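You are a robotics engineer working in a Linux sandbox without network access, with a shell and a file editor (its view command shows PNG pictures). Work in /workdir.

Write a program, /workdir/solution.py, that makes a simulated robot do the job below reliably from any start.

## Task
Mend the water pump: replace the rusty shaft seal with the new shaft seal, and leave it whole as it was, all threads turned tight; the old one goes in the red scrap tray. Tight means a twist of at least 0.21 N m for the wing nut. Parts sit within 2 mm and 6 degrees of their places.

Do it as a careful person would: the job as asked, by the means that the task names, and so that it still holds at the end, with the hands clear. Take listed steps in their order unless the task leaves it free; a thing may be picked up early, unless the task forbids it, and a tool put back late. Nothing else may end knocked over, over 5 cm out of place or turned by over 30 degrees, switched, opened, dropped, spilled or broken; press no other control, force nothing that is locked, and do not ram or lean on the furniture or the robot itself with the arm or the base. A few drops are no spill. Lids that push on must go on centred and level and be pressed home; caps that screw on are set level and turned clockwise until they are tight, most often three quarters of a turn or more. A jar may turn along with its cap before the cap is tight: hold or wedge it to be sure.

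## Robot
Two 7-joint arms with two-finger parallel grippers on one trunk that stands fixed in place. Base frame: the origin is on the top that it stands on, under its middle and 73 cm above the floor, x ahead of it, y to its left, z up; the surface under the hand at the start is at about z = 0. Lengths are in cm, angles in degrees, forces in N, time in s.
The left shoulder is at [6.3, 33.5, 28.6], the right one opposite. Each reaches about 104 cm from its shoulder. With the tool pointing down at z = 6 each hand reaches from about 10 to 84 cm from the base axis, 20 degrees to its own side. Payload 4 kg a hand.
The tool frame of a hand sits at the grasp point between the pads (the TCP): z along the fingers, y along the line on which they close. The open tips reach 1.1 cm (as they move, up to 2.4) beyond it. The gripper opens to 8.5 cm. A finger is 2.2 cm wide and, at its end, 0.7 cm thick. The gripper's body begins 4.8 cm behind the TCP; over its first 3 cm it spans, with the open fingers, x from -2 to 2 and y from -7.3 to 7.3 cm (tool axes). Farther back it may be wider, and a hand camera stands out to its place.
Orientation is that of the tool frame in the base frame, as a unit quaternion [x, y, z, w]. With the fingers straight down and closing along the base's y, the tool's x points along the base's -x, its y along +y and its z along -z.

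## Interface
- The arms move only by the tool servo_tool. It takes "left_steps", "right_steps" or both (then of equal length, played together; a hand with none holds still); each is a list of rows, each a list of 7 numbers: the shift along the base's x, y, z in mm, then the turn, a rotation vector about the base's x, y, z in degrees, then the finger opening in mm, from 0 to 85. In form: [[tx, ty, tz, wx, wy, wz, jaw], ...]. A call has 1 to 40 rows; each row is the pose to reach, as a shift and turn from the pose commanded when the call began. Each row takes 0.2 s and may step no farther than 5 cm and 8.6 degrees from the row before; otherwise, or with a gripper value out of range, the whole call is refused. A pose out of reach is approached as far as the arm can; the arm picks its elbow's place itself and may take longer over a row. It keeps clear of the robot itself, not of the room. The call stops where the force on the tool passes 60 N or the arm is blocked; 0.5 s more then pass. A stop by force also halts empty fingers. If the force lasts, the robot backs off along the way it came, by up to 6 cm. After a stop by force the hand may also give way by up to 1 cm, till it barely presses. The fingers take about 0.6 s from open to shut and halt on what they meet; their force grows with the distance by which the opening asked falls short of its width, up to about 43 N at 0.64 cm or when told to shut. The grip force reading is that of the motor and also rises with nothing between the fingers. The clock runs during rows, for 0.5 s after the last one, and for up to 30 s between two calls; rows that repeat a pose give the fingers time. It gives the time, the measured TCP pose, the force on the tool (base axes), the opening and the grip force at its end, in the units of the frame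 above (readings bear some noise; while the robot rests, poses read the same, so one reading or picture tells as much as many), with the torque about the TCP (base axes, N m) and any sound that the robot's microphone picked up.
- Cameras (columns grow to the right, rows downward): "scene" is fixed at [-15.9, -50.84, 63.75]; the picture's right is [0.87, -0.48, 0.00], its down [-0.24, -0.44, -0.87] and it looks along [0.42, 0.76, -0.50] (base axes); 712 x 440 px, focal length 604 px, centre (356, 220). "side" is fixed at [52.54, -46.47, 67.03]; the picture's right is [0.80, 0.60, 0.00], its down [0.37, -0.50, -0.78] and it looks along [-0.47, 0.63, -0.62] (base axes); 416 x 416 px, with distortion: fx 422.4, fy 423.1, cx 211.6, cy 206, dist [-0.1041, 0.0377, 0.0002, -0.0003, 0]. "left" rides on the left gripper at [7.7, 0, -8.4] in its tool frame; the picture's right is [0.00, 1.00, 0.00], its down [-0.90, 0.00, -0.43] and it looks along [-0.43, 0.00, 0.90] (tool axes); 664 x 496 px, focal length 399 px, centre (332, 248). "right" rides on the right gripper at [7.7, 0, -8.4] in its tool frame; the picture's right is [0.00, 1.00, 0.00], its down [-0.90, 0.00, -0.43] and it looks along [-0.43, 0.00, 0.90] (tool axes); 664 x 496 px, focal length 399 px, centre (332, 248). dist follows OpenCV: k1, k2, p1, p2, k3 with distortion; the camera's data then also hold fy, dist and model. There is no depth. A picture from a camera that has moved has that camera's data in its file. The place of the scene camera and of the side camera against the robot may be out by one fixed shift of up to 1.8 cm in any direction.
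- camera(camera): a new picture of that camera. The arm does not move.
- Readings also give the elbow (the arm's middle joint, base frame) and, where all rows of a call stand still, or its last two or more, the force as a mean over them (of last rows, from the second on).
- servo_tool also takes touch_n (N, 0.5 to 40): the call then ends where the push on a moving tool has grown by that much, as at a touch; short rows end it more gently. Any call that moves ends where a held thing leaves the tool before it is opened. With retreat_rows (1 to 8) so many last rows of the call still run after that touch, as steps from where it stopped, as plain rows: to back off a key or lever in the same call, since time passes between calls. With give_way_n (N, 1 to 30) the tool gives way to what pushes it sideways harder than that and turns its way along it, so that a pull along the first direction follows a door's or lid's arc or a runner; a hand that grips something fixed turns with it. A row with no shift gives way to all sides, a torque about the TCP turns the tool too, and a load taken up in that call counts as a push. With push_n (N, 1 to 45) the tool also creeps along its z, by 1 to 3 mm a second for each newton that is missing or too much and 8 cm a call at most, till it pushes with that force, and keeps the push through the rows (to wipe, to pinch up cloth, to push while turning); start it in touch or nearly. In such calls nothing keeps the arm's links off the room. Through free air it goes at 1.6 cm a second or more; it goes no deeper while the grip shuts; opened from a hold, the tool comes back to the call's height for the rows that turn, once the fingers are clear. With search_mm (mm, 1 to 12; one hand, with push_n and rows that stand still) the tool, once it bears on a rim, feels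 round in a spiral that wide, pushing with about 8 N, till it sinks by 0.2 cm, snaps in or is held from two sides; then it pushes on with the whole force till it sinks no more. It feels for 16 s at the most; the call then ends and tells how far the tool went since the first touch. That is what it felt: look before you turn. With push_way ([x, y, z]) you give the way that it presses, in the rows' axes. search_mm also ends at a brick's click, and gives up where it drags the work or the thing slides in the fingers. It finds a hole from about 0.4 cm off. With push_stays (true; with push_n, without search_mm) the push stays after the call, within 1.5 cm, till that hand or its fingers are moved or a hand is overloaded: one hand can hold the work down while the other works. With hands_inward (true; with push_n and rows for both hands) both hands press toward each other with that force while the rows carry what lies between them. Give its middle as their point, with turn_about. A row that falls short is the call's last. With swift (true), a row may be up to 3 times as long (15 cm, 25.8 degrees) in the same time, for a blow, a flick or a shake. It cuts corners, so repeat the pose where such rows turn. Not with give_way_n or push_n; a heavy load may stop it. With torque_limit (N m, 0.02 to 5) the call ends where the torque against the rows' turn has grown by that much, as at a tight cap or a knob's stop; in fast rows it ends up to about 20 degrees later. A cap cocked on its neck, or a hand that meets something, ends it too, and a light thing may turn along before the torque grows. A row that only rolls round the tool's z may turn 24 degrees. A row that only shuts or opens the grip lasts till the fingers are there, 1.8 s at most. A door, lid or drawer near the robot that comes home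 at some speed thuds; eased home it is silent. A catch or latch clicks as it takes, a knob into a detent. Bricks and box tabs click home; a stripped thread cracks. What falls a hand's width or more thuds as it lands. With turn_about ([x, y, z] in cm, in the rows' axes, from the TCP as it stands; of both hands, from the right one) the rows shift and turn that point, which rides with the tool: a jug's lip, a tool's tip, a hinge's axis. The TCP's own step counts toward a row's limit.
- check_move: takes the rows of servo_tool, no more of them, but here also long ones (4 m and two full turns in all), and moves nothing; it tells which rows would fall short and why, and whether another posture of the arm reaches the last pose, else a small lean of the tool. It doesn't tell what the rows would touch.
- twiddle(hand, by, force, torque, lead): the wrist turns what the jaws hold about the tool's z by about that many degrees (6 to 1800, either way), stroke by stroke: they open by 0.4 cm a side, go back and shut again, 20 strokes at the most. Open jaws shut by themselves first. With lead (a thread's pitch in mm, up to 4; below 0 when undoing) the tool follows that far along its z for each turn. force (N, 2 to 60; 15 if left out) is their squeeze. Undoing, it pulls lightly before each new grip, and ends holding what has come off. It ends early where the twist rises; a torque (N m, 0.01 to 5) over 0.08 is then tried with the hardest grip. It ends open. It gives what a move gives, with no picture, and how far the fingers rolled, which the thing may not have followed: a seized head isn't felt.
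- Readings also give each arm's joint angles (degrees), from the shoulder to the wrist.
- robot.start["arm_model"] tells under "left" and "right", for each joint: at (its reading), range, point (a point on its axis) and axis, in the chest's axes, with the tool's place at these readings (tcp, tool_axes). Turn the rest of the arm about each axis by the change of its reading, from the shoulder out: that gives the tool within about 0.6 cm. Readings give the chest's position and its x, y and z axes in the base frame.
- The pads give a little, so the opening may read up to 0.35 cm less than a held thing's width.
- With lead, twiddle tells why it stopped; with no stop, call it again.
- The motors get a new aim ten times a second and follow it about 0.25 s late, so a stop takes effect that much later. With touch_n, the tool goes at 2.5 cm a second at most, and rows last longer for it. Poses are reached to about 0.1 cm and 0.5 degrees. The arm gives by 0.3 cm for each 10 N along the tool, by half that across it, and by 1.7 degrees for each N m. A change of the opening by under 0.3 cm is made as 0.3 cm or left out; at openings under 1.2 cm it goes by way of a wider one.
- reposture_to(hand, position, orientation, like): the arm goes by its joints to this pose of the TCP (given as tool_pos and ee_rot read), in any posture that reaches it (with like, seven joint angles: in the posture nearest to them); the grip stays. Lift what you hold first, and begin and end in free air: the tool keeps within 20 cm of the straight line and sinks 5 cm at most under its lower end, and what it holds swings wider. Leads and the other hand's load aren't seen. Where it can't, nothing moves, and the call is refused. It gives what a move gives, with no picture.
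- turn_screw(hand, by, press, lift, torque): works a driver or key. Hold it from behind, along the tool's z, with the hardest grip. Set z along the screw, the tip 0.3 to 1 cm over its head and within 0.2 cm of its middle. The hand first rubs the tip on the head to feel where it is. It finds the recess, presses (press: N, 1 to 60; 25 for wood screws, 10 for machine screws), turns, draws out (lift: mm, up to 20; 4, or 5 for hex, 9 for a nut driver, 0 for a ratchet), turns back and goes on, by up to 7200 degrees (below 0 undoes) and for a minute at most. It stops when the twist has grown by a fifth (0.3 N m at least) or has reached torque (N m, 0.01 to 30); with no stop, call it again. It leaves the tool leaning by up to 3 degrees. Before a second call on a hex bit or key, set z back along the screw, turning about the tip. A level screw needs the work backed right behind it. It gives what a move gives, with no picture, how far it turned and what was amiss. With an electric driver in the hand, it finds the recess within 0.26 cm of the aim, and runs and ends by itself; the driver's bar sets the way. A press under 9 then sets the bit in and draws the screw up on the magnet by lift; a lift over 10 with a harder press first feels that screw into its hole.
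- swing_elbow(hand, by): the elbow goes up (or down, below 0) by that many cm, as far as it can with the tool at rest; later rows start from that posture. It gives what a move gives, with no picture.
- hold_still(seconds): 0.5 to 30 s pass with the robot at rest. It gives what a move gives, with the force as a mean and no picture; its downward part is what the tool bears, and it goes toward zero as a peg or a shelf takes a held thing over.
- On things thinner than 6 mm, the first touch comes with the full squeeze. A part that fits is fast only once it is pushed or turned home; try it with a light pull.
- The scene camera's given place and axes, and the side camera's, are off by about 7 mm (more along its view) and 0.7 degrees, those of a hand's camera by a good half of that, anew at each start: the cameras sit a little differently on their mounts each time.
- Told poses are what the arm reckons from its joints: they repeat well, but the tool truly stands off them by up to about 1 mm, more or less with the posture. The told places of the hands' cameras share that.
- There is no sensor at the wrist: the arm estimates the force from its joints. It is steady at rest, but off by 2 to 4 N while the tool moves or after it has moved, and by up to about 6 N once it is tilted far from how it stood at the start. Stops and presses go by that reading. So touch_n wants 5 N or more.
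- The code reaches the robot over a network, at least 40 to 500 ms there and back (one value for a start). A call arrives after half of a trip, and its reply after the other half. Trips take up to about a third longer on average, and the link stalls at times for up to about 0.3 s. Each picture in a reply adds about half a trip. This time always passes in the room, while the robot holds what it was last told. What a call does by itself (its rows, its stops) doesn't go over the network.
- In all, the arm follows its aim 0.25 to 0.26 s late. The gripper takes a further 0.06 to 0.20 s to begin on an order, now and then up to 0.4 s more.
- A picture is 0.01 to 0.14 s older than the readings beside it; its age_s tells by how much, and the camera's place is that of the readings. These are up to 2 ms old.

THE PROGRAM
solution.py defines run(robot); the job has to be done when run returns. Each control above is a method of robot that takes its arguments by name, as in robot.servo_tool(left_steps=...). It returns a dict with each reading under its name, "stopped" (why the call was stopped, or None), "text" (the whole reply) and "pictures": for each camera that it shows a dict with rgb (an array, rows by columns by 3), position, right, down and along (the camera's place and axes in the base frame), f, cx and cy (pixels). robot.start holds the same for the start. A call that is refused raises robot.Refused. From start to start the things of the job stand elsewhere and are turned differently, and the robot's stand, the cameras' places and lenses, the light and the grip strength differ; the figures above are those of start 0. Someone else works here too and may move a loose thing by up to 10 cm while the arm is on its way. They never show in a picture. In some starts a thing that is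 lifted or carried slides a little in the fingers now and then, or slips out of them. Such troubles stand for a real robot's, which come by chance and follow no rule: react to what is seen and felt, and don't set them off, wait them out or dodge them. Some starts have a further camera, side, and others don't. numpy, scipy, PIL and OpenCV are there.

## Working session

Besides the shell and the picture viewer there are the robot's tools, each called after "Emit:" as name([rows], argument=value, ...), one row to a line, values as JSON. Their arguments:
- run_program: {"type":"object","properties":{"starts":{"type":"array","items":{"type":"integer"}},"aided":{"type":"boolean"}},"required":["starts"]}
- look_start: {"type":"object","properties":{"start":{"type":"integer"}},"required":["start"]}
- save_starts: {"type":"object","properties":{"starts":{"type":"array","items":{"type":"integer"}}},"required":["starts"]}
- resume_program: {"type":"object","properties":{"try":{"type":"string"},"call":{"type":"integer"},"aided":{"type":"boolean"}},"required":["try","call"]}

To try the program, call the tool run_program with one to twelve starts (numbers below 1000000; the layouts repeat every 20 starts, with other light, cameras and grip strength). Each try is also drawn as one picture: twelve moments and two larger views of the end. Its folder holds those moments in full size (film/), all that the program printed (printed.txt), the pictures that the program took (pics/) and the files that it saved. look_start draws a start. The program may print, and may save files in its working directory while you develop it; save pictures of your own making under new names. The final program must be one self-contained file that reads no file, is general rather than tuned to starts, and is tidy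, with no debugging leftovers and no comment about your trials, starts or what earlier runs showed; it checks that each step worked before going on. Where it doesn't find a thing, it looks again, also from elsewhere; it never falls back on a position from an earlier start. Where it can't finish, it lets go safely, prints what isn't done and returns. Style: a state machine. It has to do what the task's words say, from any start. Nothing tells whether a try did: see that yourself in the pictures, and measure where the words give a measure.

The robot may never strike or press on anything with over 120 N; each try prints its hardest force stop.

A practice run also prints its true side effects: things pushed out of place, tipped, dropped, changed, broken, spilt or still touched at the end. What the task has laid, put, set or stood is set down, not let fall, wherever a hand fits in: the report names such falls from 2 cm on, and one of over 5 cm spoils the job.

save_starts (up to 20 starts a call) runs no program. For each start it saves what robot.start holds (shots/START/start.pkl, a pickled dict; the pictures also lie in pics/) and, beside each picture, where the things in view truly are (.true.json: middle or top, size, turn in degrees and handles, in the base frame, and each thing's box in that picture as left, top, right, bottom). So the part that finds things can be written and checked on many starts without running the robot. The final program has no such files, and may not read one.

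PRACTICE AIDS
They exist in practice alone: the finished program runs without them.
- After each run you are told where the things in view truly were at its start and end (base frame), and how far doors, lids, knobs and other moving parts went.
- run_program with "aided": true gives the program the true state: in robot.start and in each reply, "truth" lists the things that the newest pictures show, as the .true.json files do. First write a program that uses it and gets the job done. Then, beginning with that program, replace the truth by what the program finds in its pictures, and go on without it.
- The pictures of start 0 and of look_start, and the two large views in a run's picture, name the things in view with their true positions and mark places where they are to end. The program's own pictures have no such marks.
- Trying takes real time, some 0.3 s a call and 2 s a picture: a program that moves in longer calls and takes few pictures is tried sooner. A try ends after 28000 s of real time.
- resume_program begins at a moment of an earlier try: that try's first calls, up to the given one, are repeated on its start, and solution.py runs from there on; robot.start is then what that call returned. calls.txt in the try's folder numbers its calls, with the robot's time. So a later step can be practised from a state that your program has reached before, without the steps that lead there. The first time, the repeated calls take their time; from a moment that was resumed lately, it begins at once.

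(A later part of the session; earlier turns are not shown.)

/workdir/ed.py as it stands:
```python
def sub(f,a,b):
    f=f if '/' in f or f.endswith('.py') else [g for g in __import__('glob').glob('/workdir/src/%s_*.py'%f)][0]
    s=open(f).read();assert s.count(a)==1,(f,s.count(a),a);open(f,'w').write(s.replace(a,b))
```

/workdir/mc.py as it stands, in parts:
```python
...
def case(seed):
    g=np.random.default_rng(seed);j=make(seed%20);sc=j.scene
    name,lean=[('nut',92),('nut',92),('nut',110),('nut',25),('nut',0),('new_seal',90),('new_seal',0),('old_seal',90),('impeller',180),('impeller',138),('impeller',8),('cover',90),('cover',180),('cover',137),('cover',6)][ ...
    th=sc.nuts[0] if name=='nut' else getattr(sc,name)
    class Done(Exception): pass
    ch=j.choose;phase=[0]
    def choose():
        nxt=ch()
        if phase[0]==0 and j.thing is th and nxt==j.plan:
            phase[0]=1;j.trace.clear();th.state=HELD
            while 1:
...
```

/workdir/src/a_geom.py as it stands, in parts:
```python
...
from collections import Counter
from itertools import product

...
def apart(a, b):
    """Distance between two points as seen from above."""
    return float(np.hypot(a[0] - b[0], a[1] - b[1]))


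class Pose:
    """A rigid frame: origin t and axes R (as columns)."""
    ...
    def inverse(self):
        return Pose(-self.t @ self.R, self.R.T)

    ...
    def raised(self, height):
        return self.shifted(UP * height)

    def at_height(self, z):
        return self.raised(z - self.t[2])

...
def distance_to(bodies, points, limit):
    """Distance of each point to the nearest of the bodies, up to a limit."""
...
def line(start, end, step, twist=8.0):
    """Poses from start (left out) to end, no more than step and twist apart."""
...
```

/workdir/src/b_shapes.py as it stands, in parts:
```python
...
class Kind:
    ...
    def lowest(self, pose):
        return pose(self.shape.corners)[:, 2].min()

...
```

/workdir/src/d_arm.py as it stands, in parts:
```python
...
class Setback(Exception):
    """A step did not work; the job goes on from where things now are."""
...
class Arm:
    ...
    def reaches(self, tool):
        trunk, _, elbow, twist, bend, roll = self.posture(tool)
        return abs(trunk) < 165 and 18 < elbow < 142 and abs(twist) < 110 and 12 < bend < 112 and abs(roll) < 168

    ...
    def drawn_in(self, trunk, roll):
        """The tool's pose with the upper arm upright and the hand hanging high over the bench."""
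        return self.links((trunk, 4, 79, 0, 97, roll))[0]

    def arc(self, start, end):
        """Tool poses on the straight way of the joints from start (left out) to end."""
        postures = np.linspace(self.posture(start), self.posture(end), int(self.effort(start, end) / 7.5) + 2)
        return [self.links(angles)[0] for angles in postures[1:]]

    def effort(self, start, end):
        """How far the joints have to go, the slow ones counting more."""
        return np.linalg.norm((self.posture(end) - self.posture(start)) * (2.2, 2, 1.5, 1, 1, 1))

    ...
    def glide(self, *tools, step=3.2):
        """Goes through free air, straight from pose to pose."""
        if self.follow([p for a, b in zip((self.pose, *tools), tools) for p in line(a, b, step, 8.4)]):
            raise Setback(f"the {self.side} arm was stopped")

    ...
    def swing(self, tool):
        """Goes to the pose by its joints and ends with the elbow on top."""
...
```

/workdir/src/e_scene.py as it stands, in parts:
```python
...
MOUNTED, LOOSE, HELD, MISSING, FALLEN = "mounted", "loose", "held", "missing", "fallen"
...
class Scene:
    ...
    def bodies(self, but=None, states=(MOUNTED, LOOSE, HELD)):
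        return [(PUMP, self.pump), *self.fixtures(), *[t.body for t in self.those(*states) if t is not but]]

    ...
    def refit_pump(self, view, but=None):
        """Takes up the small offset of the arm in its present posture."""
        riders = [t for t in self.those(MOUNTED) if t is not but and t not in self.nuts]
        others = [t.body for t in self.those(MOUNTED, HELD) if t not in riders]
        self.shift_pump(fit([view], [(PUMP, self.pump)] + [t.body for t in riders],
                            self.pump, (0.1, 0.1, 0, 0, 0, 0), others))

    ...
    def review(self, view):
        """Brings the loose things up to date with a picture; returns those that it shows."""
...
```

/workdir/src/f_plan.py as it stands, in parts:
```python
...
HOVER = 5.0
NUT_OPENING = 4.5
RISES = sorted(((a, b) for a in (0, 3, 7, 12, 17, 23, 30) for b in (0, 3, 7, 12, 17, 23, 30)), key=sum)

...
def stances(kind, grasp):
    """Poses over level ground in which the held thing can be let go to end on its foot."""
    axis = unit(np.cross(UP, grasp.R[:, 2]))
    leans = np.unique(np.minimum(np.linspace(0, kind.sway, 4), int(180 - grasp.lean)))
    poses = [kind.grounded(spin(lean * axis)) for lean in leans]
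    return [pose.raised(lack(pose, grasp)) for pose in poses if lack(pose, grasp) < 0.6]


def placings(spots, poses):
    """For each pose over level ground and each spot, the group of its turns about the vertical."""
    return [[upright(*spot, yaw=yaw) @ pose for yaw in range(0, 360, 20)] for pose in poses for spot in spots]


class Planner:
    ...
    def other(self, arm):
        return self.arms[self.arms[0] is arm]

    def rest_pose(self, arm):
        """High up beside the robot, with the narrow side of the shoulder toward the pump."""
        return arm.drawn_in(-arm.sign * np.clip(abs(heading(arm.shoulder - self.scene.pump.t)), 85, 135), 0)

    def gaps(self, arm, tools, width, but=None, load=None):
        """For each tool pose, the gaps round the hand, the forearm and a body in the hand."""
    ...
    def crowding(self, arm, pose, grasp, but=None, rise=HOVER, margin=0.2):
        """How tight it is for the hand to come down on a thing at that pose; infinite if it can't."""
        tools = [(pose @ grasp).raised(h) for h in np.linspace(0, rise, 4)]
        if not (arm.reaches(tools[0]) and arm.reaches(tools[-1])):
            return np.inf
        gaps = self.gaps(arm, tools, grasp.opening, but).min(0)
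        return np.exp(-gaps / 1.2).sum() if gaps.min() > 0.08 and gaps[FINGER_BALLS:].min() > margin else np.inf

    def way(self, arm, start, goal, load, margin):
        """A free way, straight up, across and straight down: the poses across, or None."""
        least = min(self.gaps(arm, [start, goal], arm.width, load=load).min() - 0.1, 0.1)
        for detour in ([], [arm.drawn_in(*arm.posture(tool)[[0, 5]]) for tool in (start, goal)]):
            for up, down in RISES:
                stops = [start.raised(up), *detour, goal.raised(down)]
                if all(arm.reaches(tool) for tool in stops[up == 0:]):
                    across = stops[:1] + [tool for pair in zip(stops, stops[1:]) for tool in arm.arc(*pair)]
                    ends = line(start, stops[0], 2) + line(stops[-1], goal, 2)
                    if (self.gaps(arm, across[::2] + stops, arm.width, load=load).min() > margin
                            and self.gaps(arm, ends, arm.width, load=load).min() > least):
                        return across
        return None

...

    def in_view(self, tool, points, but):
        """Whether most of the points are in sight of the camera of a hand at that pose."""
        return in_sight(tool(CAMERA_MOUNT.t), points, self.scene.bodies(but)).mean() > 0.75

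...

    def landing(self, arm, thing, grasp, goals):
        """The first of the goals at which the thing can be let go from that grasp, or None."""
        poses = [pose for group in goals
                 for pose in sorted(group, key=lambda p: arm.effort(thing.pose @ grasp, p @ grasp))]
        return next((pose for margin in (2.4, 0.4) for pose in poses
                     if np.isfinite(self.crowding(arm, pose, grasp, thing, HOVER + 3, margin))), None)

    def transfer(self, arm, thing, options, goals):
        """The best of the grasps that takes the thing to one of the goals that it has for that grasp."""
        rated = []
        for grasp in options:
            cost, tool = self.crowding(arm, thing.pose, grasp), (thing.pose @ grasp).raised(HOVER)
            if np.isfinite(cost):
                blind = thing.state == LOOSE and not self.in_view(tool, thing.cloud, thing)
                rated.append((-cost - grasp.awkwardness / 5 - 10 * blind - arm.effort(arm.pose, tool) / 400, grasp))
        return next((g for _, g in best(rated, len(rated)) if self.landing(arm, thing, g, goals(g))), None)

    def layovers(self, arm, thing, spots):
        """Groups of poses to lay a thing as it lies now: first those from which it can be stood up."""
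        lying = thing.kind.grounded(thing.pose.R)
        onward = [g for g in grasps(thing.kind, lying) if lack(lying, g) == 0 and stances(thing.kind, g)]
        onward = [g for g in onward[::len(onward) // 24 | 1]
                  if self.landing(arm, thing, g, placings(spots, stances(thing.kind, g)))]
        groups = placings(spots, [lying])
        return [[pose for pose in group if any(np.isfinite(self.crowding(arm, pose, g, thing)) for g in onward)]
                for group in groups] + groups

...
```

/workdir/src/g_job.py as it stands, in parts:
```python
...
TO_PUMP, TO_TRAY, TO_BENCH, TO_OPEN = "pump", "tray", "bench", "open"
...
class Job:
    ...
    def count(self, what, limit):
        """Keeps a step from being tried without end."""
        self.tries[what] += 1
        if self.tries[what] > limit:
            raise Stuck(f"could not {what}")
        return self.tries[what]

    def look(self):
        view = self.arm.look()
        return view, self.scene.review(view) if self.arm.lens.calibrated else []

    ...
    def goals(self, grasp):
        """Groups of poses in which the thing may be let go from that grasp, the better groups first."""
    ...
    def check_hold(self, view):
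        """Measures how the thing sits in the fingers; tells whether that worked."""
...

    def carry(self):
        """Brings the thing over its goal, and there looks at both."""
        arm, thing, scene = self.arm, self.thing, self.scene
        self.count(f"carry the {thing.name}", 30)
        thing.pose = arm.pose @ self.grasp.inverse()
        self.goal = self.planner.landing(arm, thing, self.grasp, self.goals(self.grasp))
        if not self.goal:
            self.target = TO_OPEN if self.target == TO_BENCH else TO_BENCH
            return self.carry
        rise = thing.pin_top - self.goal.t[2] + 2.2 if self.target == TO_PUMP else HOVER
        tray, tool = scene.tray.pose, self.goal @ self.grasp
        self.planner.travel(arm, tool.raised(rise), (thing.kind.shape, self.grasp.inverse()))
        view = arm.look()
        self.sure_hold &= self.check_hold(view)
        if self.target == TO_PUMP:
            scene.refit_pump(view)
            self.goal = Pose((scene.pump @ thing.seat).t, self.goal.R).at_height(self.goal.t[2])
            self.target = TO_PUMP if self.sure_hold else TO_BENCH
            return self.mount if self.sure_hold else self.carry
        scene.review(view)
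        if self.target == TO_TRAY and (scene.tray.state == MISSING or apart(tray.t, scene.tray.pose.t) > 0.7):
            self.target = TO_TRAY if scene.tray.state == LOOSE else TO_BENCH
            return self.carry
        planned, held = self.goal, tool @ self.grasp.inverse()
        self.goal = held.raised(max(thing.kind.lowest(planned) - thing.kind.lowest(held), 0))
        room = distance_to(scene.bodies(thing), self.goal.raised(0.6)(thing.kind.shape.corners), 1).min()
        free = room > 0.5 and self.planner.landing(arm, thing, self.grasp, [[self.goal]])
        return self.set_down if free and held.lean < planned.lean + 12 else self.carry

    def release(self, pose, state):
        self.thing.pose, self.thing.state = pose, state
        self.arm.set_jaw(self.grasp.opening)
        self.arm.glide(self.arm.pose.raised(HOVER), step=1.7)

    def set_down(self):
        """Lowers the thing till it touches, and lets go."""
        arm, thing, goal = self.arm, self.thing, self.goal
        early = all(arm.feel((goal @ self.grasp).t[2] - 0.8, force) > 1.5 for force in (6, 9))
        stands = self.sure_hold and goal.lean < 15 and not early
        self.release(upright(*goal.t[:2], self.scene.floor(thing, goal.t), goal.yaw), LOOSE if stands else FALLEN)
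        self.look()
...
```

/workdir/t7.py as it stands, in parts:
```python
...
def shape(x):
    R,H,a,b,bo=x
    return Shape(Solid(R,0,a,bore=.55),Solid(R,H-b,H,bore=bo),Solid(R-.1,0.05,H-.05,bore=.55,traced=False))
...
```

```bash
cd /workdir && python3 - <<'E'
from ed import sub
s=open('src/f_plan.py').read();a,b=s.index('    def way('),s.index('    def in_view(')
s=s[:a]+'''    def way(self, arm, goal, load=None):
        """A free way, straight up, across and straight down to the goal: the poses across, or None."""
        def gap(tools):
            return self.gaps(arm, tools, arm.width, load=load).min()

        def rises(tool):
            least = min(gap([tool]) - 0.1, 0.1)
            return [h for h in RISES
                    if h == 0 or arm.reaches(tool.raised(h)) and gap(line(tool, tool.raised(h), 2)) > least]

        start = arm.pose
        heights = sorted(product(rises(start), rises(goal)), key=sum)
        ends = [[arm.drawn_in(trunk, posture[5]) for trunk in (posture[0], arm.sign * 55)]
                for posture in (arm.posture(start), arm.posture(goal))]
        for margin, detour, (up, down) in product((2.2, 1.2, 0.2), [(), *product(*ends)], heights):
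            stops = [start.raised(up), *detour, goal.raised(down)]
            if gap(stops) > margin:
                across = stops[:1] + [tool for pair in zip(stops, stops[1:]) for tool in arm.arc(*pair)]
                if gap(across[::2]) > margin:
                    return across
        return None

    def travel(self, arm, goal, load=None):
        """Moves the hand to the goal, up and over what is in the way."""
        idle = self.other(arm)
        if np.linalg.norm(idle.pose.t - self.rest_pose(idle).t) > 5:
            idle.swing(self.rest_pose(idle))
        across = self.way(arm, goal, load)
        if not across:
            raise Setback("there is no free way")
        arm.glide(*across)
        arm.swing(across[-1])
        if across[-1].t[2] > goal.t[2] + 0.1:
            arm.glide(goal)

'''+s[b:]
open('src/f_plan.py','w').write(s)
sub('f','RISES = sorted(((a, b) for a in (0, 3, 7, 12, 17, 23, 30) for b in (0, 3, 7, 12, 17, 23, 30)), key=sum)','RISES = (0, 3, 7, 12, 17, 23, 30)')
sub('f','''    def landing(self, arm, thing, grasp, goals):
        """The first of the goals at which the thing can be let go from that grasp, or None."""
        poses = [pose for group in goals
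                 for pose in sorted(group, key=lambda p: arm.effort(thing.pose @ grasp, p @ grasp))]
        return next((pose for margin in (2.4, 0.4) for pose in poses
                     if np.isfinite(self.crowding(arm, pose, grasp, thing, HOVER + 3, margin))), None)
''','''    def landings(self, arm, thing, grasp, goals):
        """Those of the goals at which the thing can be let go from that grasp, the best first."""
        for margin, group in product((2.4, 0.4), goals):
            reached = [pose for pose in group if arm.reaches(pose @ grasp)]
            for pose in sorted(reached, key=lambda pose: arm.effort(thing.pose @ grasp, pose @ grasp)):
                if np.isfinite(self.crowding(arm, pose, grasp, thing, HOVER + 3, margin)):
                    yield pose
''')
sub('f','if self.landing(arm, thing, g, goals(g))), None)','if any(self.landings(arm, thing, g, goals(g)))), None)')
sub('f','if self.landing(arm, thing, g, placings(spots, stances(thing.kind, g)))]','if any(self.landings(arm, thing, g, placings(spots, stances(thing.kind, g))))]')
s=open('src/g_job.py').read();a,b=s.index('    def carry('),s.index('    def release(')
s=s[:a]+'''    def carry(self):
        """Brings the thing over the best goal that there is a way to."""
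        arm, thing, grasp = self.arm, self.thing, self.grasp
        self.count(f"carry the {thing.name}", 30)
        thing.pose, load = arm.pose @ grasp.inverse(), (thing.kind.shape, grasp.inverse())
        for self.goal in islice(self.planner.landings(arm, thing, grasp, self.goals(grasp)), 12):
            rise = thing.pin_top - self.goal.t[2] + 2.2 if self.target == TO_PUMP else HOVER
            tool = (self.goal @ grasp).raised(rise)
            if self.planner.way(arm, tool, load):
                self.planner.travel(arm, tool, load)
                return self.line_up if self.target == TO_PUMP else self.check_spot
        self.target = TO_OPEN if self.target == TO_BENCH else TO_BENCH
        return self.carry

    def line_up(self):
        """Measures the held thing and the pump in one picture."""
        scene, view = self.scene, self.arm.look()
        if not self.check_hold(view):
            self.target = TO_BENCH
            return self.carry
        scene.refit_pump(view)
        self.goal = Pose((scene.pump @ self.thing.seat).t, self.goal.R).at_height(self.goal.t[2])
        return self.mount

    def check_spot(self):
        """Makes sure that the held thing can be set down where the hand is."""
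        arm, thing, scene = self.arm, self.thing, self.scene
        view, tray, planned = arm.look(), scene.tray.pose, self.goal
        self.sure_hold &= self.check_hold(view)
        scene.review(view)
        if self.target == TO_TRAY and (scene.tray.state != LOOSE or apart(tray.t, scene.tray.pose.t) > 0.7):
            self.target = TO_TRAY if scene.tray.state == LOOSE else TO_BENCH
            return self.carry
        held = arm.pose.raised(-HOVER) @ self.grasp.inverse()
        self.goal = held.raised(max(thing.kind.lowest(planned) - thing.kind.lowest(held), 0))
        room = distance_to(scene.bodies(thing), self.goal.raised(0.6)(thing.kind.shape.corners), 1).min()
        free = room > 0.5 and np.isfinite(self.planner.crowding(arm, self.goal, self.grasp, thing))
        return self.set_down if free and held.lean < planned.lean + 12 else self.carry

'''+s[b:]
open('src/g_job.py','w').write(s)
sub('a','import product','import islice, product')
sub('mc.py',"('cover',180),","('cover',180 if seed<30 else 0),")
E
timeout 560 python3 mc.py 50:90 > /tmp/m1 2>&1 & timeout 560 python3 mc.py 26 0 45 49 > /tmp/m2 2>&1; wait; cat /tmp/m2 | cut -c1-200;  grep -c ' ok ' /tmp/m1; grep -v ' ok .*cpu[0-9]\{1,2\} $' /tmp/m1 | cut -c1-200
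```

```text
26 FAIL cover l180 at [  5. -21.] (pump-14-4) >o(l 34,29 y79 t5) >o(l 34,36 y79 t50) >o(l 34,36 y79 t50) >o(l 34,36 y79 t50) >o(l 34,36 y79 t50) >o(l 34,36 y79 t50) >o(l 34,36  cpu186 {'approach: ther
0 ok cover l180 at [9. 6.] (pump-15+13) >o(l 28,-35 y124 t20) >o(l 22,-39 y-126 t35) >o(l 34,-31 y-26 t45) >b(l 32,-30 y-20 t73) >p(l 24,-7 y112 t0) cpu85 
45 ok cover l137 at [  8. -15.] (pump-16-3) >o(l 34,38 y104 t10) >b(l 33,35 y68 t49) >p(l 24,-12 y158 t0) cpu14 
49 ok nut l92 at [ 19. -18.] (pump-10-6) >b(l 7,-12 y-45 t50) >p(l 29,-18 y-158 t0) cpu2 
39
60 FAIL nut l110 at [31. -6.] (pump+7+1)  cpu3 {'Giving up: no hand can get at the first wing nut.': 1}
74 ok nut l110 at [ 9. -9.] (pump-15-2) >o(l 25,-22 y91 t25) >b(l 9,-17 y-7 t58) >p(l 24,-13 y19 t0) cpu19 {'approach: there is no free way': 1}
```

```bash
cd /workdir && ls && wc -l src/*.py && cat src/a_geom.py src/b_shapes.py src/c_view.py
```

```text
build.py
calls.py
dev.py
ed.py
harness.py
layouts.json
layouts.py
lens0.pkl
lib1.py
lv.py
mc.py
mk.sh
mock.py
mont.py
odd.py
old
pics
pl.sh
replay.py
runs
shots
solution.py
src
start0
t10.py
t3.py
t4.py
t5.py
t6.py
t7.py
t8.py
t9.py
tq.py
v
  199 src/a_geom.py
   98 src/b_shapes.py
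  352 src/c_view.py
  181 src/d_arm.py
  187 src/e_scene.py
  179 src/f_plan.py
  508 src/g_job.py
 1704 total
"""Mends the water pump: nuts, cover and impeller off, seals changed, all put back and tightened.

The hand cameras find each thing by fitting a model of its shape to their pictures.
A state machine (Job) takes each next step from what is then on the pump.
Lengths are in cm, angles in degrees and forces in N, all in the base frame unless said otherwise.
"""

from collections import Counter
from itertools import islice, product

import cv2
import numpy as np
from scipy.optimize import minimize
from scipy.spatial.transform import Rotation


# ------------------------------------------------------------------ geometry

UP = np.array([0.0, 0.0, 1.0])


def turn(axis, degrees):
    """Rotation matrix about 'x', 'y' or 'z'."""
    c, s = np.cos(np.radians(degrees)), np.sin(np.radians(degrees))
    i = "xyz".index(axis)
    j, k = (i + 1) % 3, (i + 2) % 3
    m = np.eye(3)
    m[j, j], m[j, k], m[k, j], m[k, k] = c, -s, s, c
    return m


def spin(vector):
    """Rotation matrix of a rotation vector in degrees."""
    return Rotation.from_rotvec(vector, degrees=True).as_matrix()


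def spin_of(matrix):
    """Rotation vector, in degrees, of a rotation matrix."""
    return Rotation.from_matrix(matrix).as_rotvec(degrees=True)


def heading(vector):
    return float(np.degrees(np.arctan2(vector[1], vector[0])))


def wrap(angle, period=360.0):
    return (angle + period / 2) % period - period / 2


def unit(vectors):
    return vectors / (np.linalg.norm(vectors, axis=-1, keepdims=True) + 1e-12)


def apart(a, b):
    """Distance between two points as seen from above."""
    return float(np.hypot(a[0] - b[0], a[1] - b[1]))


class Pose:
    """A rigid frame: origin t and axes R (as columns)."""

    def __init__(self, t=(0, 0, 0), R=None):
        self.t = np.array(t, float)
        self.R = np.eye(3) if R is None else R

    def __call__(self, points):
        return np.asarray(points, float) @ self.R.T + self.t

    def __matmul__(self, other):
        return Pose(self(other.t), self.R @ other.R)

    def inverse(self):
        return Pose(-self.t @ self.R, self.R.T)

    def local(self, points):
        return (np.asarray(points, float) - self.t) @ self.R

    def shifted(self, shift):
        return Pose(self.t + shift, self.R)

    def raised(self, height):
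        return self.shifted(UP * height)

    def at_height(self, z):
        return self.raised(z - self.t[2])

    def turned(self, degrees):
        """The same frame, turned about the vertical through its origin."""
        return Pose(self.t, turn("z", degrees) @ self.R)

    @property
    def yaw(self):
        return heading(self.R[:, 1]) - 90.0

    @property
    def lean(self):
        return float(np.degrees(np.arccos(np.clip(self.R[2, 2], -1, 1))))


def upright(x, y, z=0.0, yaw=0.0):
    return Pose((x, y, z), turn("z", yaw))


class Solid:
    """A circle (given by its radius) or an anticlockwise convex polygon,
    drawn out along the z axis of its frame from low to high."""

    def __init__(self, section, low, high, frame=None, bore=0.0, tint=None, traced=True):
        self.section, self.low, self.high, self.bore = section, low, high, bore
        self.frame = frame or Pose()
        self.tint, self.traced = tint, traced
        self.radius = section if np.isscalar(section) else None
        if self.radius:
            rims = [self._circle(r) for r in (self.radius, bore) if r]
            outline = rims[0][0]
        else:
            outline = np.array(section, float)
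            sides = np.roll(outline, -1, 0) - outline
            self.normals = unit(sides[:, ::-1] * [1, -1])
            self.offsets = (self.normals * outline).sum(1)
            rims = [self._line(*pair) for pair in zip(outline, sides)]
        points, tangents = (np.vstack(column) for column in zip(*rims))
        self.corners = self.frame(self._at_both_ends(outline))
        self.points = self.frame(self._at_both_ends(points))
        self.tangents = np.tile(tangents, (2, 1)) @ self.frame.R[:, :2].T

    @staticmethod
    def _circle(radius):
        a = np.linspace(0, 2 * np.pi, int(10 + 20 * radius ** 0.8), endpoint=False)
        return radius * np.c_[np.cos(a), np.sin(a)], np.c_[-np.sin(a), np.cos(a)]

    @staticmethod
    def _line(start, side):
        n = int(1 + 5 * np.sqrt(np.linalg.norm(side)))
        return start + np.outer((np.arange(n) + 0.5) / n, side), np.tile(unit(side), (n, 1))

    def _at_both_ends(self, flat):
        return np.vstack([np.c_[flat, np.full(len(flat), z)] for z in (self.low, self.high)])

    def moved(self, pose):
        return Solid(self.section, self.low, self.high, pose @ self.frame,
                     self.bore, self.tint, self.traced)

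    def distance(self, points):
        """Roughly the distance to the surface; below zero inside."""
        p = self.frame.local(points)
        if self.radius:
            r = np.hypot(p[..., 0], p[..., 1])
            side = np.maximum(r - self.radius, self.bore - r) if self.bore else r - self.radius
        else:
            side = (p[..., :2] @ self.normals.T - self.offsets).max(-1)
        end = np.maximum(self.low - p[..., 2], p[..., 2] - self.high)
        outside = np.hypot(np.maximum(side, 0), np.maximum(end, 0))
        return outside + np.minimum(np.maximum(side, end), 0)


class Shape:
    """A thing made of solids. A body is a shape together with its pose."""

    def __init__(self, *solids):
        self.solids = solids
        traced = [s for s in solids if s.traced] or solids
        self.points = np.vstack([s.points for s in traced])
        self.tangents = np.vstack([s.tangents for s in traced])
        self.corners = np.vstack([s.corners for s in solids])
        self.low, self.high = self.corners.min(0), self.corners.max(0)


def box(x0, x1, y0, y1):
    return [(x0, y0), (x1, y0), (x1, y1), (x0, y1)]


def bar(start, end, width):
    """The rectangle of that width along a line."""
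    start, end = np.array(start), np.array(end)
    side = unit(end - start)[::-1] * [1, -1] * width / 2
    return [start + side, end + side, end - side, start - side]


def distance_to(bodies, points, limit):
    """Distance of each point to the nearest of the bodies, up to a limit."""
    nearest = np.full(points.shape[:-1], float(limit))
    for shape, pose in bodies:
        p = pose.local(points)
        close = ((p > shape.low - limit) & (p < shape.high + limit)).all(-1)
        if close.any():
            p = p[close]
            nearest[close] = np.min([nearest[close]] + [s.distance(p) for s in shape.solids], 0)
    return nearest


def line(start, end, step, twist=8.0):
    """Poses from start (left out) to end, no more than step and twist apart."""
    shift, rotation = end.t - start.t, spin_of(end.R @ start.R.T)
    n = int(max(np.linalg.norm(shift) / step, np.linalg.norm(rotation) / twist)) + 1
    return [Pose(start.t + shift * k / n, spin(rotation * k / n) @ start.R)
            for k in range(1, n + 1)]


# ------------------------------------------------------- shapes of the things
# The pump's frame: z along the shaft, the studs on y, the outlet toward -x.
# A part's frame lies in the middle of its foot and is turned like the pump's.

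ALONG_X = np.array([[0.0, 0, 1], [1, 0, 0], [0, 1, 0]])
STUDS = (-5.6, 5.6)
STUD_TOP, SHAFT_TOP = 15.8, 14.0
SEAL_SEAT, IMPELLER_SEAT, COVER_SEAT, NUT_SEAT = 10.7, 12.2, 10.4, 14.1
PLATE_TOP, TRAY_FLOOR = 0.6, 0.4
WING = [(0.82, 0.12), (1.6, 1.1), (1.45, 1.9), (1.03, 1.9), (0.48, 0.8)]
VANE = [(1.0, 0.55), (1.1, 1.35), (0.9, 2.1), (0.42, 2.8)]

PLATE = Solid(box(-7, 7, -7, 7), 0, PLATE_TOP)
PUMP = Shape(
    PLATE,
    *[Solid(0.47, 1.12, 1.13, Pose((x, y, 0))) for x in (-5.8, 5.8) for y in (-5.8, 5.8)],
    Solid(5.2, PLATE_TOP, 7.8, tint="black", traced=False),
    Solid(4.7, 2.0, 7.8, tint="green", traced=False),
    Solid(box(-7.6, -3, -2.7, 2.7), 2, 6.5, tint="black", traced=False),
    Solid(4.2, 7.8, 9.6, tint="green", traced=False),
    Solid(4.4, 9.6, COVER_SEAT, tint="green"),
    Solid(box(-1.1, 1.1, -6.6, 6.6), 9.5, COVER_SEAT + 0.05, tint="green", traced=False),
    Solid(3.52, COVER_SEAT, SEAL_SEAT, tint="steel"),
    Solid(0.5, SEAL_SEAT, SHAFT_TOP - 0.15, traced=False),
    Solid(0.41, SHAFT_TOP - 1, SHAFT_TOP),
    *[Solid(0.3, COVER_SEAT, STUD_TOP - 0.2, Pose((0, y, 0)), traced=False) for y in STUDS],
    *[Solid(0.2, STUD_TOP - 1, STUD_TOP, Pose((0, y, 0))) for y in STUDS])
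COVER = Shape(
    Solid(4.2, 0, 3.3, tint="green"),
    Solid(4.0, 3.0, 3.78, tint="green"),
    Solid(1.7, 3.7, 5.8, tint="green", traced=False),
    Solid(1.61, 5.99, 6.0, bore=1.23, tint="brass"),
    Solid(1.18, -6.6, -3, Pose((0, 0, 1.7), ALONG_X), tint="green"),
    Solid(box(-0.3, 0.3, -5, 5), 0, 3, tint="green", traced=False),
    *[Solid(0.84, 0, 3.7, Pose((0, y, 0)), bore=0.36, tint="green") for y in STUDS])
NUT = Shape(
    Solid(0.75, 0, 0.93, bore=0.33, tint="brass"),
    *[Solid(WING, -0.16, 0.16, Pose(R=turn("z", a) @ ALONG_X), tint="brass") for a in (0, 180)])
IMPELLER = Shape(
    Solid(2.9, 0, 0.25, bore=0.55, tint="brass"),
    Solid(1.1, 0.1, 1.9, bore=0.55, tint="brass"),
    *[Solid(bar(VANE[i], VANE[i + 1], 0.15), 0.25, 0.9 - 0.08 * i, Pose(R=turn("z", a)), tint="brass")
      for i in range(3) for a in range(0, 360, 60)])
NEW_SEAL = Shape(Solid(1.26, 0, 1.5, bore=0.58, tint="black"))
OLD_SEAL = Shape(Solid(1.26, 0, 1.5, bore=0.58, tint="rust"))
WHOLE_PUMP = Shape(*PUMP.solids,
                   *[s.moved(Pose(UP * COVER_SEAT)) for s in COVER.solids],
                   *[s.moved(Pose((0, y, NUT_SEAT))) for s in NUT.solids for y in STUDS])
TRAY = Shape(Solid(box(-6.3, 6.3, -4.8, 4.8), 0, TRAY_FLOOR, tint="red", traced=False),
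             *[Solid(box(x - 0.15, x + 0.15, -4.7, 4.7), 0, 3, tint="red") for x in (-6.35, 6.35)],
             *[Solid(box(-6.2, 6.2, y - 0.15, y + 0.15), 0, 3, tint="red") for y in (-4.85, 4.85)])
LEAFLET = Shape(Solid(box(-0.05, 0, -21, 21), 0, 29.7, Pose(R=turn("y", 27)), tint="white"),
                Solid([(0.2, 0), (19.3, 0), (13.4, 26)], -20.9, 20.9, Pose(R=turn("x", 90)), traced=False))


class Kind:
    """How a kind of thing looks and where the fingers can take it.

    middle:   height of its middle over its foot
    blob:     radius of its patch of colour, seen from above
    period:   the turn after which it looks the same again (0 if it is round)
    step:     the turn from one way of gripping it to the next
    sway:     the greatest lean at which it may be let go
    handles:  for each place that the pads can close on, the usual one first: its middle,
              its width along x, y and z, and how far below the middle the finger tips go
    """

    def __init__(self, shape, tint, middle, blob, period, step=0.0, sway=0.0, handles=()):
        self.shape, self.tint, self.middle, self.blob = shape, tint, UP * middle, blob
        self.period, self.step, self.sway, self.handles = period, step, sway, handles
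        self.radius = np.hypot(*shape.corners.T[:2]).max()
        corners = shape.corners[::len(shape.corners) // 30 | 1] - self.middle
        self.cloud = self.middle + np.vstack([corners * scale for scale in (0.95, 0.65, 0.35)])

    def lowest(self, pose):
        return pose(self.shape.corners)[:, 2].min()

    def grounded(self, rotation):
        """The pose in which it touches level ground when it is turned like that."""
        pose = Pose(-rotation @ self.middle, rotation)
        return pose.raised(-self.lowest(pose))


SEAL_HANDLE = ((0, 0, 0.8), (2.57, 2.57, 1.5), 0.55)
KINDS = {
    "pump": Kind(WHOLE_PUMP, "green", middle=12.0, blob=4.6, period=360),
    "tray": Kind(TRAY, "red", middle=1.5, blob=5.5, period=180),
    "nut": Kind(NUT, "brass", middle=0.8, blob=0.9, period=180, step=90, sway=27,
                handles=[((0, 0, 1.1), (1.5, 3.2, 1.9), 0.8)]),
    "cover": Kind(COVER, "green", middle=3.0, blob=4.2, period=360, step=22.5, sway=42,
                  handles=[((0, 0, 5.1), (3.4, 3.4, None), 0.9), ((-5.8, 0, 1.7), (None, 2.4, 2.4), 0.8),
                           *[((0, 1.04 * y, 1.85), (1.7, None, 3.7), 0.8) for y in STUDS]]),
    "impeller": Kind(IMPELLER, "brass", middle=0.6, blob=2.9, period=60, step=22.5, sway=63,
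                     handles=[((0, 0, 1.5), (2.2, 2.2, None), 0.5), ((0, 0, 0.2), (5.8, 5.8, None), 0.9)]),
    "old seal": Kind(OLD_SEAL, "rust", middle=0.75, blob=1.3, period=0, step=7.5, sway=90, handles=[SEAL_HANDLE]),
    "new seal": Kind(NEW_SEAL, "black", middle=0.75, blob=1.3, period=0, step=7.5, sway=33, handles=[SEAL_HANDLE]),
}

# -------------------------------------------------------------------- vision

CAMERA_MOUNT = Pose((7.68, 0, -8.42), turn("y", -25.47) @ turn("z", 90))
RAY_STEPS = np.geomspace(0.06, 22, 40)
CELL = 0.25
MAP = np.moveaxis(np.mgrid[-20:70:CELL, -60:60:CELL], 0, -1)

# How far a fit may move a thing: along x, y, z in cm, about them in degrees.
ON_LEVEL = (1, 1, 0.02, 0.2, 0.2, 15)
GRIPPED = (0.2, 0.1, 0.02, 0.3, 0.3, 4)
SLID = (0.5, 0.1, 0.5, 5, 10, 5)
FREE = (1, 1, 1, 15, 15, 15)
LENS_DOUBT = (0.2, 0.2, 0.4, 0.3, 0.3, 0.3)


def sample(image, pixels):
    """Bilinear values of an image at an (n, m, 2) array of pixels."""
    return cv2.remap(image, pixels.astype(np.float32), None, cv2.INTER_LINEAR,
                     borderMode=cv2.BORDER_CONSTANT)


def disc(radius):
    size = 2 * int(round(radius)) + 1
    return cv2.getStructuringElement(cv2.MORPH_ELLIPSE, (size, size))


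def tip_reach(width):
    """How far the finger tips stand beyond the TCP at an opening."""
    return float(np.interp(width, [0, 3, 4.5, 6, 8.5], [2.4, 2.35, 2.15, 1.9, 1.1]))


def finger_shape(width):
    """The fingers and their links in the tool frame, as they block the view."""
    w, tip = width / 2, tip_reach(width)
    solids = []
    for frame in (Pose(), Pose(R=turn("z", 180))):
        solids += [Solid(box(-1.15, 1.15, w, w + 0.8), tip - 3.9, tip + 0.05, frame),
                   Solid(box(-0.8, 0.8, w, w + 1.6), tip - 5, tip - 0.9, frame),
                   Solid(box(-1.4, 1.4, w + 0.3, w + 3), -4.5, tip - 3.7, frame),
                   Solid(box(-2.0, 2.0, w + 1.5, w + 4.5), -5.5, tip - 4.6, frame)]
    return Shape(*solids)


class Lens:
    """What is known of a hand camera: its true place and how it shows the bench."""

    def __init__(self):
        self.error = Pose()
        self.offset = np.zeros(3)
        self.calibrated = False
        self.bench = None


class View:
    """A picture of a hand camera, with the place it was taken from."""

    def __init__(self, picture, tcp, width, lens):
        self.rgb = cv2.GaussianBlur(np.asarray(picture["rgb"], np.float32), (0, 0), 0.8)
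< truncated lines 400-407 >
...     r, g, b = np.moveaxis(np.log(self.rgb + 2), -1, 0)
        self.colour = np.dstack([r - g, g - b, g])
        gx, gy = (cv2.Sobel(self.rgb, -1, i, 1 - i, scale=1 / 8) for i in (1, 0))
        xx, xy, yy = (gx * gx).mean(2), (gx * gy).mean(2), (gy * gy).mean(2)
        floor = (1.2 + 0.02 * self.rgb.mean(2)) ** 2
        self.grain = np.dstack([xx - yy, 2 * xy]) / (xx + yy + floor)[..., None]
        fingers = self.silhouette([(finger_shape(width), self.tool)])
        self.field = 1 - cv2.dilate(fingers, disc(3 if lens.calibrated else 18))
        if lens.bench is None:
            ahead = np.moveaxis(np.mgrid[10:32, -35:35, 0:1], 0, -1)[:, :, 0]
            pixels = self.project(ahead)
            lens.bench = np.median(sample(self.colour, pixels)[sample(self.field, pixels) > 0], 0)

    @property
    def pose(self):
        return self.told.shifted(-self.lens.offset) @ self.lens.error

    @property
    def tool(self):
        return self.told.shifted(-self.lens.offset) @ CAMERA_MOUNT.inverse()

    def project(self, points):
        p = self.pose.local(points)
        return self.centre + self.f * p[..., :2] / np.maximum(p[..., 2:], 0.5)

    def scale_at(self, point):
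        """Pixels per cm."""
        return self.f / max(self.pose.local(point)[2], 5.0)

    def on_plane(self, pixels, z):
        """Where the rays through the pixels meet the level plane at z."""
        pose, flat = self.pose, (np.asarray(pixels, float) - self.centre) / self.f
        rays = flat @ pose.R[:, :2].T + pose.R[:, 2]
        return pose.t + rays * (z - pose.t[2]) / np.minimum(rays[..., 2:], -1e-3)

    def from_above(self, mask, z):
        """A mask of the picture, laid out on the map at height z."""
        points = np.dstack([MAP, np.full(MAP.shape[:2], z)])
        return sample(mask.astype(np.float32), self.project(points).clip(-9, 9999))

    def tinted(self, tint):
        """Mask of the pixels of a colour."""
        red, yellow, light = np.moveaxis(self.colour - self.lens.bench, -1, 0)
        tests = {
            "bench": lambda: (abs(red) < 0.07) & (abs(yellow) < 0.07) & (abs(light + 0.2) < 0.5),
            "white": lambda: (light - 3 * yellow > 0.35) & (abs(red) < 0.12) & (light > -0.1),
            "black": lambda: (light < -0.7) & (abs(red + 0.05) < 0.18) & (abs(yellow + 0.08) < 0.2),
            "deep black": lambda: light < -2.0,
            "green": lambda: red < -0.45,
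            "brass": lambda: (yellow > 0.2) & (red > -0.15) & (red < 0.6 * yellow),
            "rust": lambda: (red > 0.2) & (yellow > 0.15 * red) & (yellow < 1.3 * red),
            "red": lambda: (red > 0.45) & (yellow < 0.15 * red),
        }
        return tests[tint]() * self.field

    def silhouette(self, bodies, tint=None):
        """Mask of the pixels that the bodies cover, or their solids of one tint; steel hides those."""
        mask = np.zeros(self.size[::-1], np.uint8)
        for shape, pose in bodies:
            for solid in shape.solids:
                wanted = tint in (None, solid.tint)
                if wanted or solid.tint == "steel":
                    pixels = (self.project(pose(solid.corners)) * 16).round().astype(np.int32)
                    cv2.fillConvexPoly(mask, cv2.convexHull(pixels), int(wanted), shift=4)
        return mask

    def evidence(self, tint, others):
        """For each pixel: 1 if no other body explains its tint, -1 if it shows open ground, else 0."""
        known = cv2.dilate(self.silhouette(others), disc(2))
        found = self.tinted(tint) > cv2.dilate(self.silhouette(others, tint), disc(4))
        if tint == "black":
            # In front of other bodies, only its deep black wall tells rubber from shadow.
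            wall = cv2.erode(found * self.tinted("deep black"), disc(1))
            found &= (known == 0) | (cv2.dilate(wall, disc(9)) > 0)
        return np.where(found, 1, -1.0 * (self.field > known)).astype(np.float32)

    def sees(self, points, bodies):
        """Which points are in the picture, hidden by neither a finger nor a body."""
        pixels = self.project(points)
        seen = ((pixels > 4) & (pixels < self.size - 5)).all(1)
        seen[seen] = self.field[tuple(pixels[seen].round().astype(int).T[::-1])] > 0
        seen[seen] = in_sight(self.pose.t, points[seen], bodies)
        return seen

    def covers(self, kind, pose, others, share=0.75):
        """Whether that share of such a thing would be in sight at that pose."""
        return self.sees(pose(kind.cloud), others).mean() > share

    def visible_edges(self, bodies, others):
        """The bodies' edge points in sight, with their pixels and normals."""
        points = np.vstack([pose(shape.points) for shape, pose in bodies])
        tangents = np.vstack([shape.tangents @ pose.R.T for shape, pose in bodies])
        seen = self.sees(points, [*bodies, *others])
        pixels = self.project(points[seen])
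        along = unit(self.project(points[seen] + 0.01 * tangents[seen]) - pixels)
        return points[seen], pixels, along[:, ::-1] * [1, -1]

    def agreement(self, pixels, normals):
        """From -1 to 1: how clearly an edge with that normal runs through each pixel."""
        x, y = normals.T
        return (sample(self.grain, pixels) * np.c_[x * x - y * y, 2 * x * y]).sum(-1)

    def best_shift(self, pixels, normals, span):
        """The shift, within span pixels, that lays the edges best on the picture's."""
        if len(pixels) < 12:
            return np.zeros(2), 0.0
        steps = 1.5 * np.arange(-int(span / 1.5), int(span / 1.5) + 1)
        shifts = np.stack(np.meshgrid(steps, steps), -1).reshape(-1, 1, 2)
        every = len(pixels) // 400 + 1
        merit = self.agreement(shifts + pixels[::every], normals[::every]).mean(1)
        return shifts[merit.argmax(), 0], float(merit.max())

    def nearest_edges(self, pixels, normals, reach):
        """The edge of the picture next to each pixel along its normal, and its weight."""
        steps = np.arange(-reach - 1, reach + 1.1, 0.5)
        profile = sample(self.rgb, pixels[:, None] + normals[:, None] * steps[:, None])
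        slope = np.linalg.norm(profile[:, 2:] - profile[:, :-2], axis=2)
        before, here, after = slope[:, :-2], slope[:, 1:-1], slope[:, 2:]
        steps = steps[2:-2]
        merit = (here >= before) * (here >= after) * here / (here + 12)
        best = (np.arange(len(pixels)), (merit * np.exp(-(steps / reach) ** 2)).argmax(1))
        bend = np.maximum(2 * here[best] - before[best] - after[best], 1e-3)
        offset = steps[best[1]] + np.clip(0.25 * (after[best] - before[best]) / bend, -0.5, 0.5)
        found = pixels + normals * offset[:, None]
        return found, self.agreement(found[None], normals)[0].clip(0, 1) * (merit[best] > 0)

    def edge_score(self, bodies, others=()):
        """From 0 to 1: how well the bodies' edges show."""
        return self.best_shift(*self.visible_edges(bodies, others)[1:], 0)[1]

    def tint_score(self, kind, pose, others):
        """Up to 1: how well the thing's colour fills its outline and ends there."""
        inside, tinted = self.silhouette([(kind.shape, pose)], kind.tint), self.tinted(kind.tint)
        pixels = np.argwhere(inside)
        pixels = pixels[::len(pixels) // 200 + 1]
        top = pose(kind.shape.corners)[:, 2].max()
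        seen = pixels[self.sees(self.on_plane(pixels[:, ::-1], top), others)]
        if len(seen) < 0.25 * len(pixels) + 5:
            return 0.0
        around = cv2.dilate(inside, disc(0.5 * self.scale_at(pose.t))) * self.field
        around = around > cv2.dilate(inside | self.silhouette(others), disc(1))
        return tinted[tuple(seen.T)].mean() - tinted[around].sum() / (around.sum() + 20)

    def score(self, kind, pose, others):
        """Up to 1: how well the picture shows such a thing at that pose."""
        return (self.edge_score([(kind.shape, pose)], others) + self.tint_score(kind, pose, others)) / 2


def in_sight(eye, points, bodies):
    """Which points no body hides from the eye."""
    path = points[:, None] + unit(eye - points)[:, None] * RAY_STEPS[:, None]
    return (distance_to(bodies, path, 0.01) > -0.01).all(1)


def fit(views, bodies, pivot, freedom, others=(), span=0.0, lens=None):
    """The move about the pivot that lays the bodies' edges on those of the pictures.

    They are first looked for up to span cm aside. A lens is fitted along, if given.
    """
    spread = np.r_[freedom, LENS_DOUBT if lens else ()]

    def move_for(x):
        step = x * spread
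        if lens:
            lens.error = Pose(step[6:9], spin(step[9:]))
        return Pose(pivot(step[:3]), spin(pivot.R @ step[3:6])) @ Pose(-pivot.t)

    def misses(x):
        move = move_for(x)
        return np.concatenate([((view.project(move(points)) - found) * normals).sum(1)
                               for view, points, normals, found, _ in matches])

    x, ones = np.zeros(len(spread)), np.eye(len(spread))
    for reach, aside in ((5, span), (4, 0), (3, 0), (2, 0), (2, 0)):
        move, matches = move_for(x), []
        for view in views:
            points, pixels, normals = view.visible_edges([(s, move @ p) for s, p in bodies], others)
            if len(points) >= 12:
                shift, _ = view.best_shift(pixels, normals, aside * view.scale_at(points.mean(0)))
                matches.append((view, move.local(points), normals,
                                *view.nearest_edges(pixels + shift, normals, reach)))
        if not matches:
            break
        trust = np.concatenate([match[-1] for match in matches])
        for tolerance in (50 if aside else reach, reach / 2, reach / 3):
            miss = misses(x)
            slopes = np.array([misses(x + 1e-3 * e) - miss for e in ones]) / 1e-3
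            weighted = slopes * trust / (1 + (miss / tolerance) ** 2) / 4
            x = x - np.linalg.solve(weighted @ slopes.T + ones, weighted @ miss + x)
    return move_for(x)


def settle(views, kind, pose, freedom, others, span=0.0, axes=None):
    """The pose near the given one that fits the pictures best, with its score."""
    pivot = Pose(pose(kind.middle), axes)
    pose = fit(views, [(kind.shape, pose)], pivot, freedom, others, span) @ pose
    return np.mean([view.score(kind, pose, others) for view in views]), pose


def patches(maps, heights, radius):
    """Middles of up to three patches, in maps of those heights, that are like a disc of that radius."""
    inner, outer = (np.array([cv2.filter2D(plan, -1, d / d.sum()) for plan in maps])
                    for d in (disc(radius / CELL), disc(1.8 * radius / CELL)))
    merit, found = inner - outer, []
    while len(found) < 3 and merit.max() > 0.15:
        level, i, j = np.unravel_index(merit.argmax(), merit.shape)
        merit[:, np.linalg.norm(MAP - MAP[i, j], axis=-1) < 2 * radius] = 0
        found.append(np.r_[MAP[i, j], heights[level]])
    return found


def best(scored, count=1):
    """The best of some (score, ...) tuples."""
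    return sorted(scored, key=lambda entry: -entry[0])[:count]


def overlap(view, evidence, kind, pose, span):
    """The pose, up to span cm aside, at which the outline covers most evidence, with its share."""
    middle = pose(kind.middle)
    outline = view.silhouette([(kind.shape, pose)], kind.tint)
    x, y, w, h = cv2.boundingRect(outline)
    if w * h == 0:
        return 0.0, pose
    n = int(span * view.scale_at(middle))
    window = sample(evidence, np.dstack(np.meshgrid(np.arange(x - n, x + w + n),
                                                    np.arange(y - n, y + h + n))))
    sums = cv2.matchTemplate(window, outline[y:y + h, x:x + w].astype(np.float32), cv2.TM_CCORR)
    _, total, _, at = cv2.minMaxLoc(sums)
    shift = view.on_plane(view.project(middle) + at - n, middle[2]) - middle
    return total / (outline.sum() + (window > 0).sum()), pose.shifted(shift)


def detect(view, kind, others, floor=lambda point: 0.0):
    """Poses at which the picture may show such a thing on its foot, with their scores."""
    evidence, z, found = view.evidence(kind.tint, others), kind.middle[2], []
    for spot in patches([view.from_above(evidence > 0, z)], [z], kind.blob):
        guesses = [overlap(view, evidence, kind, upright(*spot[:2], floor(spot), yaw), 0.8 * kind.blob)
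                   for yaw in range(0, kind.period or 1, 12)]
        found += best(settle([view], kind, pose, ON_LEVEL, others, 0.4)
                      for share, pose in best(guesses, 5) if share > 0.12)
    return found


def sightings(views, kind, others):
    """Points, at any height, at which the pictures agree on a patch of the thing's colour."""
    evidence, heights = [view.evidence(kind.tint, others) for view in views], np.arange(kind.middle[2], 19)
    votes = [sum(view.from_above(e, z) for view, e in zip(views, evidence)).clip(0, 3) * (1 - z / 100)
             for z in heights]
    return patches(votes, heights, kind.blob)


def locate(views, kind, point, others):
    """Poses, turned any way, at which the pictures may show the thing near the point, with their scores."""
    evidence = [view.evidence(kind.tint, others) for view in views]
    eyes = np.array([view.pose.t for view in views])

    def placed(rotation):
        pose = Pose(point - rotation @ kind.middle, rotation)
        shares, poses = zip(*(overlap(view, e, kind, pose, 0.8 + 0.4 * kind.blob) for view, e in zip(views, evidence)))
        rays = unit([p(kind.middle) for p in poses] - eyes)
        across = np.eye(3) - rays[:, :, None] * rays[:, None]
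        shift = np.linalg.solve(across.sum(0) + 1e-3 * np.eye(3), np.einsum("nij,nj->i", across, eyes - point))
        return np.mean(shares), pose.shifted(shift)

    guesses = []
    for lean in range(0, 181 if kind.period else 91, 18):
        ways = np.linspace(0, 360, 1 + int(18 * np.sin(np.radians(lean))), endpoint=False)
        guesses += best((placed(turn("z", way) @ turn("y", lean) @ turn("z", yaw))
                         for way in ways for yaw in range(0, kind.period or 1, 20)), 3)
    return [settle(views, kind, pose, FREE, others, 0.3) for share, pose in best(guesses, 20) if share > 0.08]


def find_leaflet(views):
    """Pose of the sheet that covers most white and least bench, or None."""
    maps = [view.tinted("white").astype(np.float32) - view.tinted("bench") for view in views]

    def misfit(x):
        sheet = [(LEAFLET, upright(x[0], x[1], 0, x[2]))]
        return -sum(float(m[v.silhouette(sheet, "white") > 0].sum()) for v, m in zip(views, maps))

    first = min(np.mgrid[24:60:6, -32:33:8, -30:31:30].reshape(3, -1).T, key=misfit)
    simplex = first + np.vstack([np.zeros(3), np.diag([3, 4, 12])])
    result = minimize(misfit, first, method="Nelder-Mead",
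                      options={"initial_simplex": simplex, "xatol": 0.1, "fatol": 20})
    return upright(*result.x[:2], 0, result.x[2]) if result.fun < -1500 else None
```

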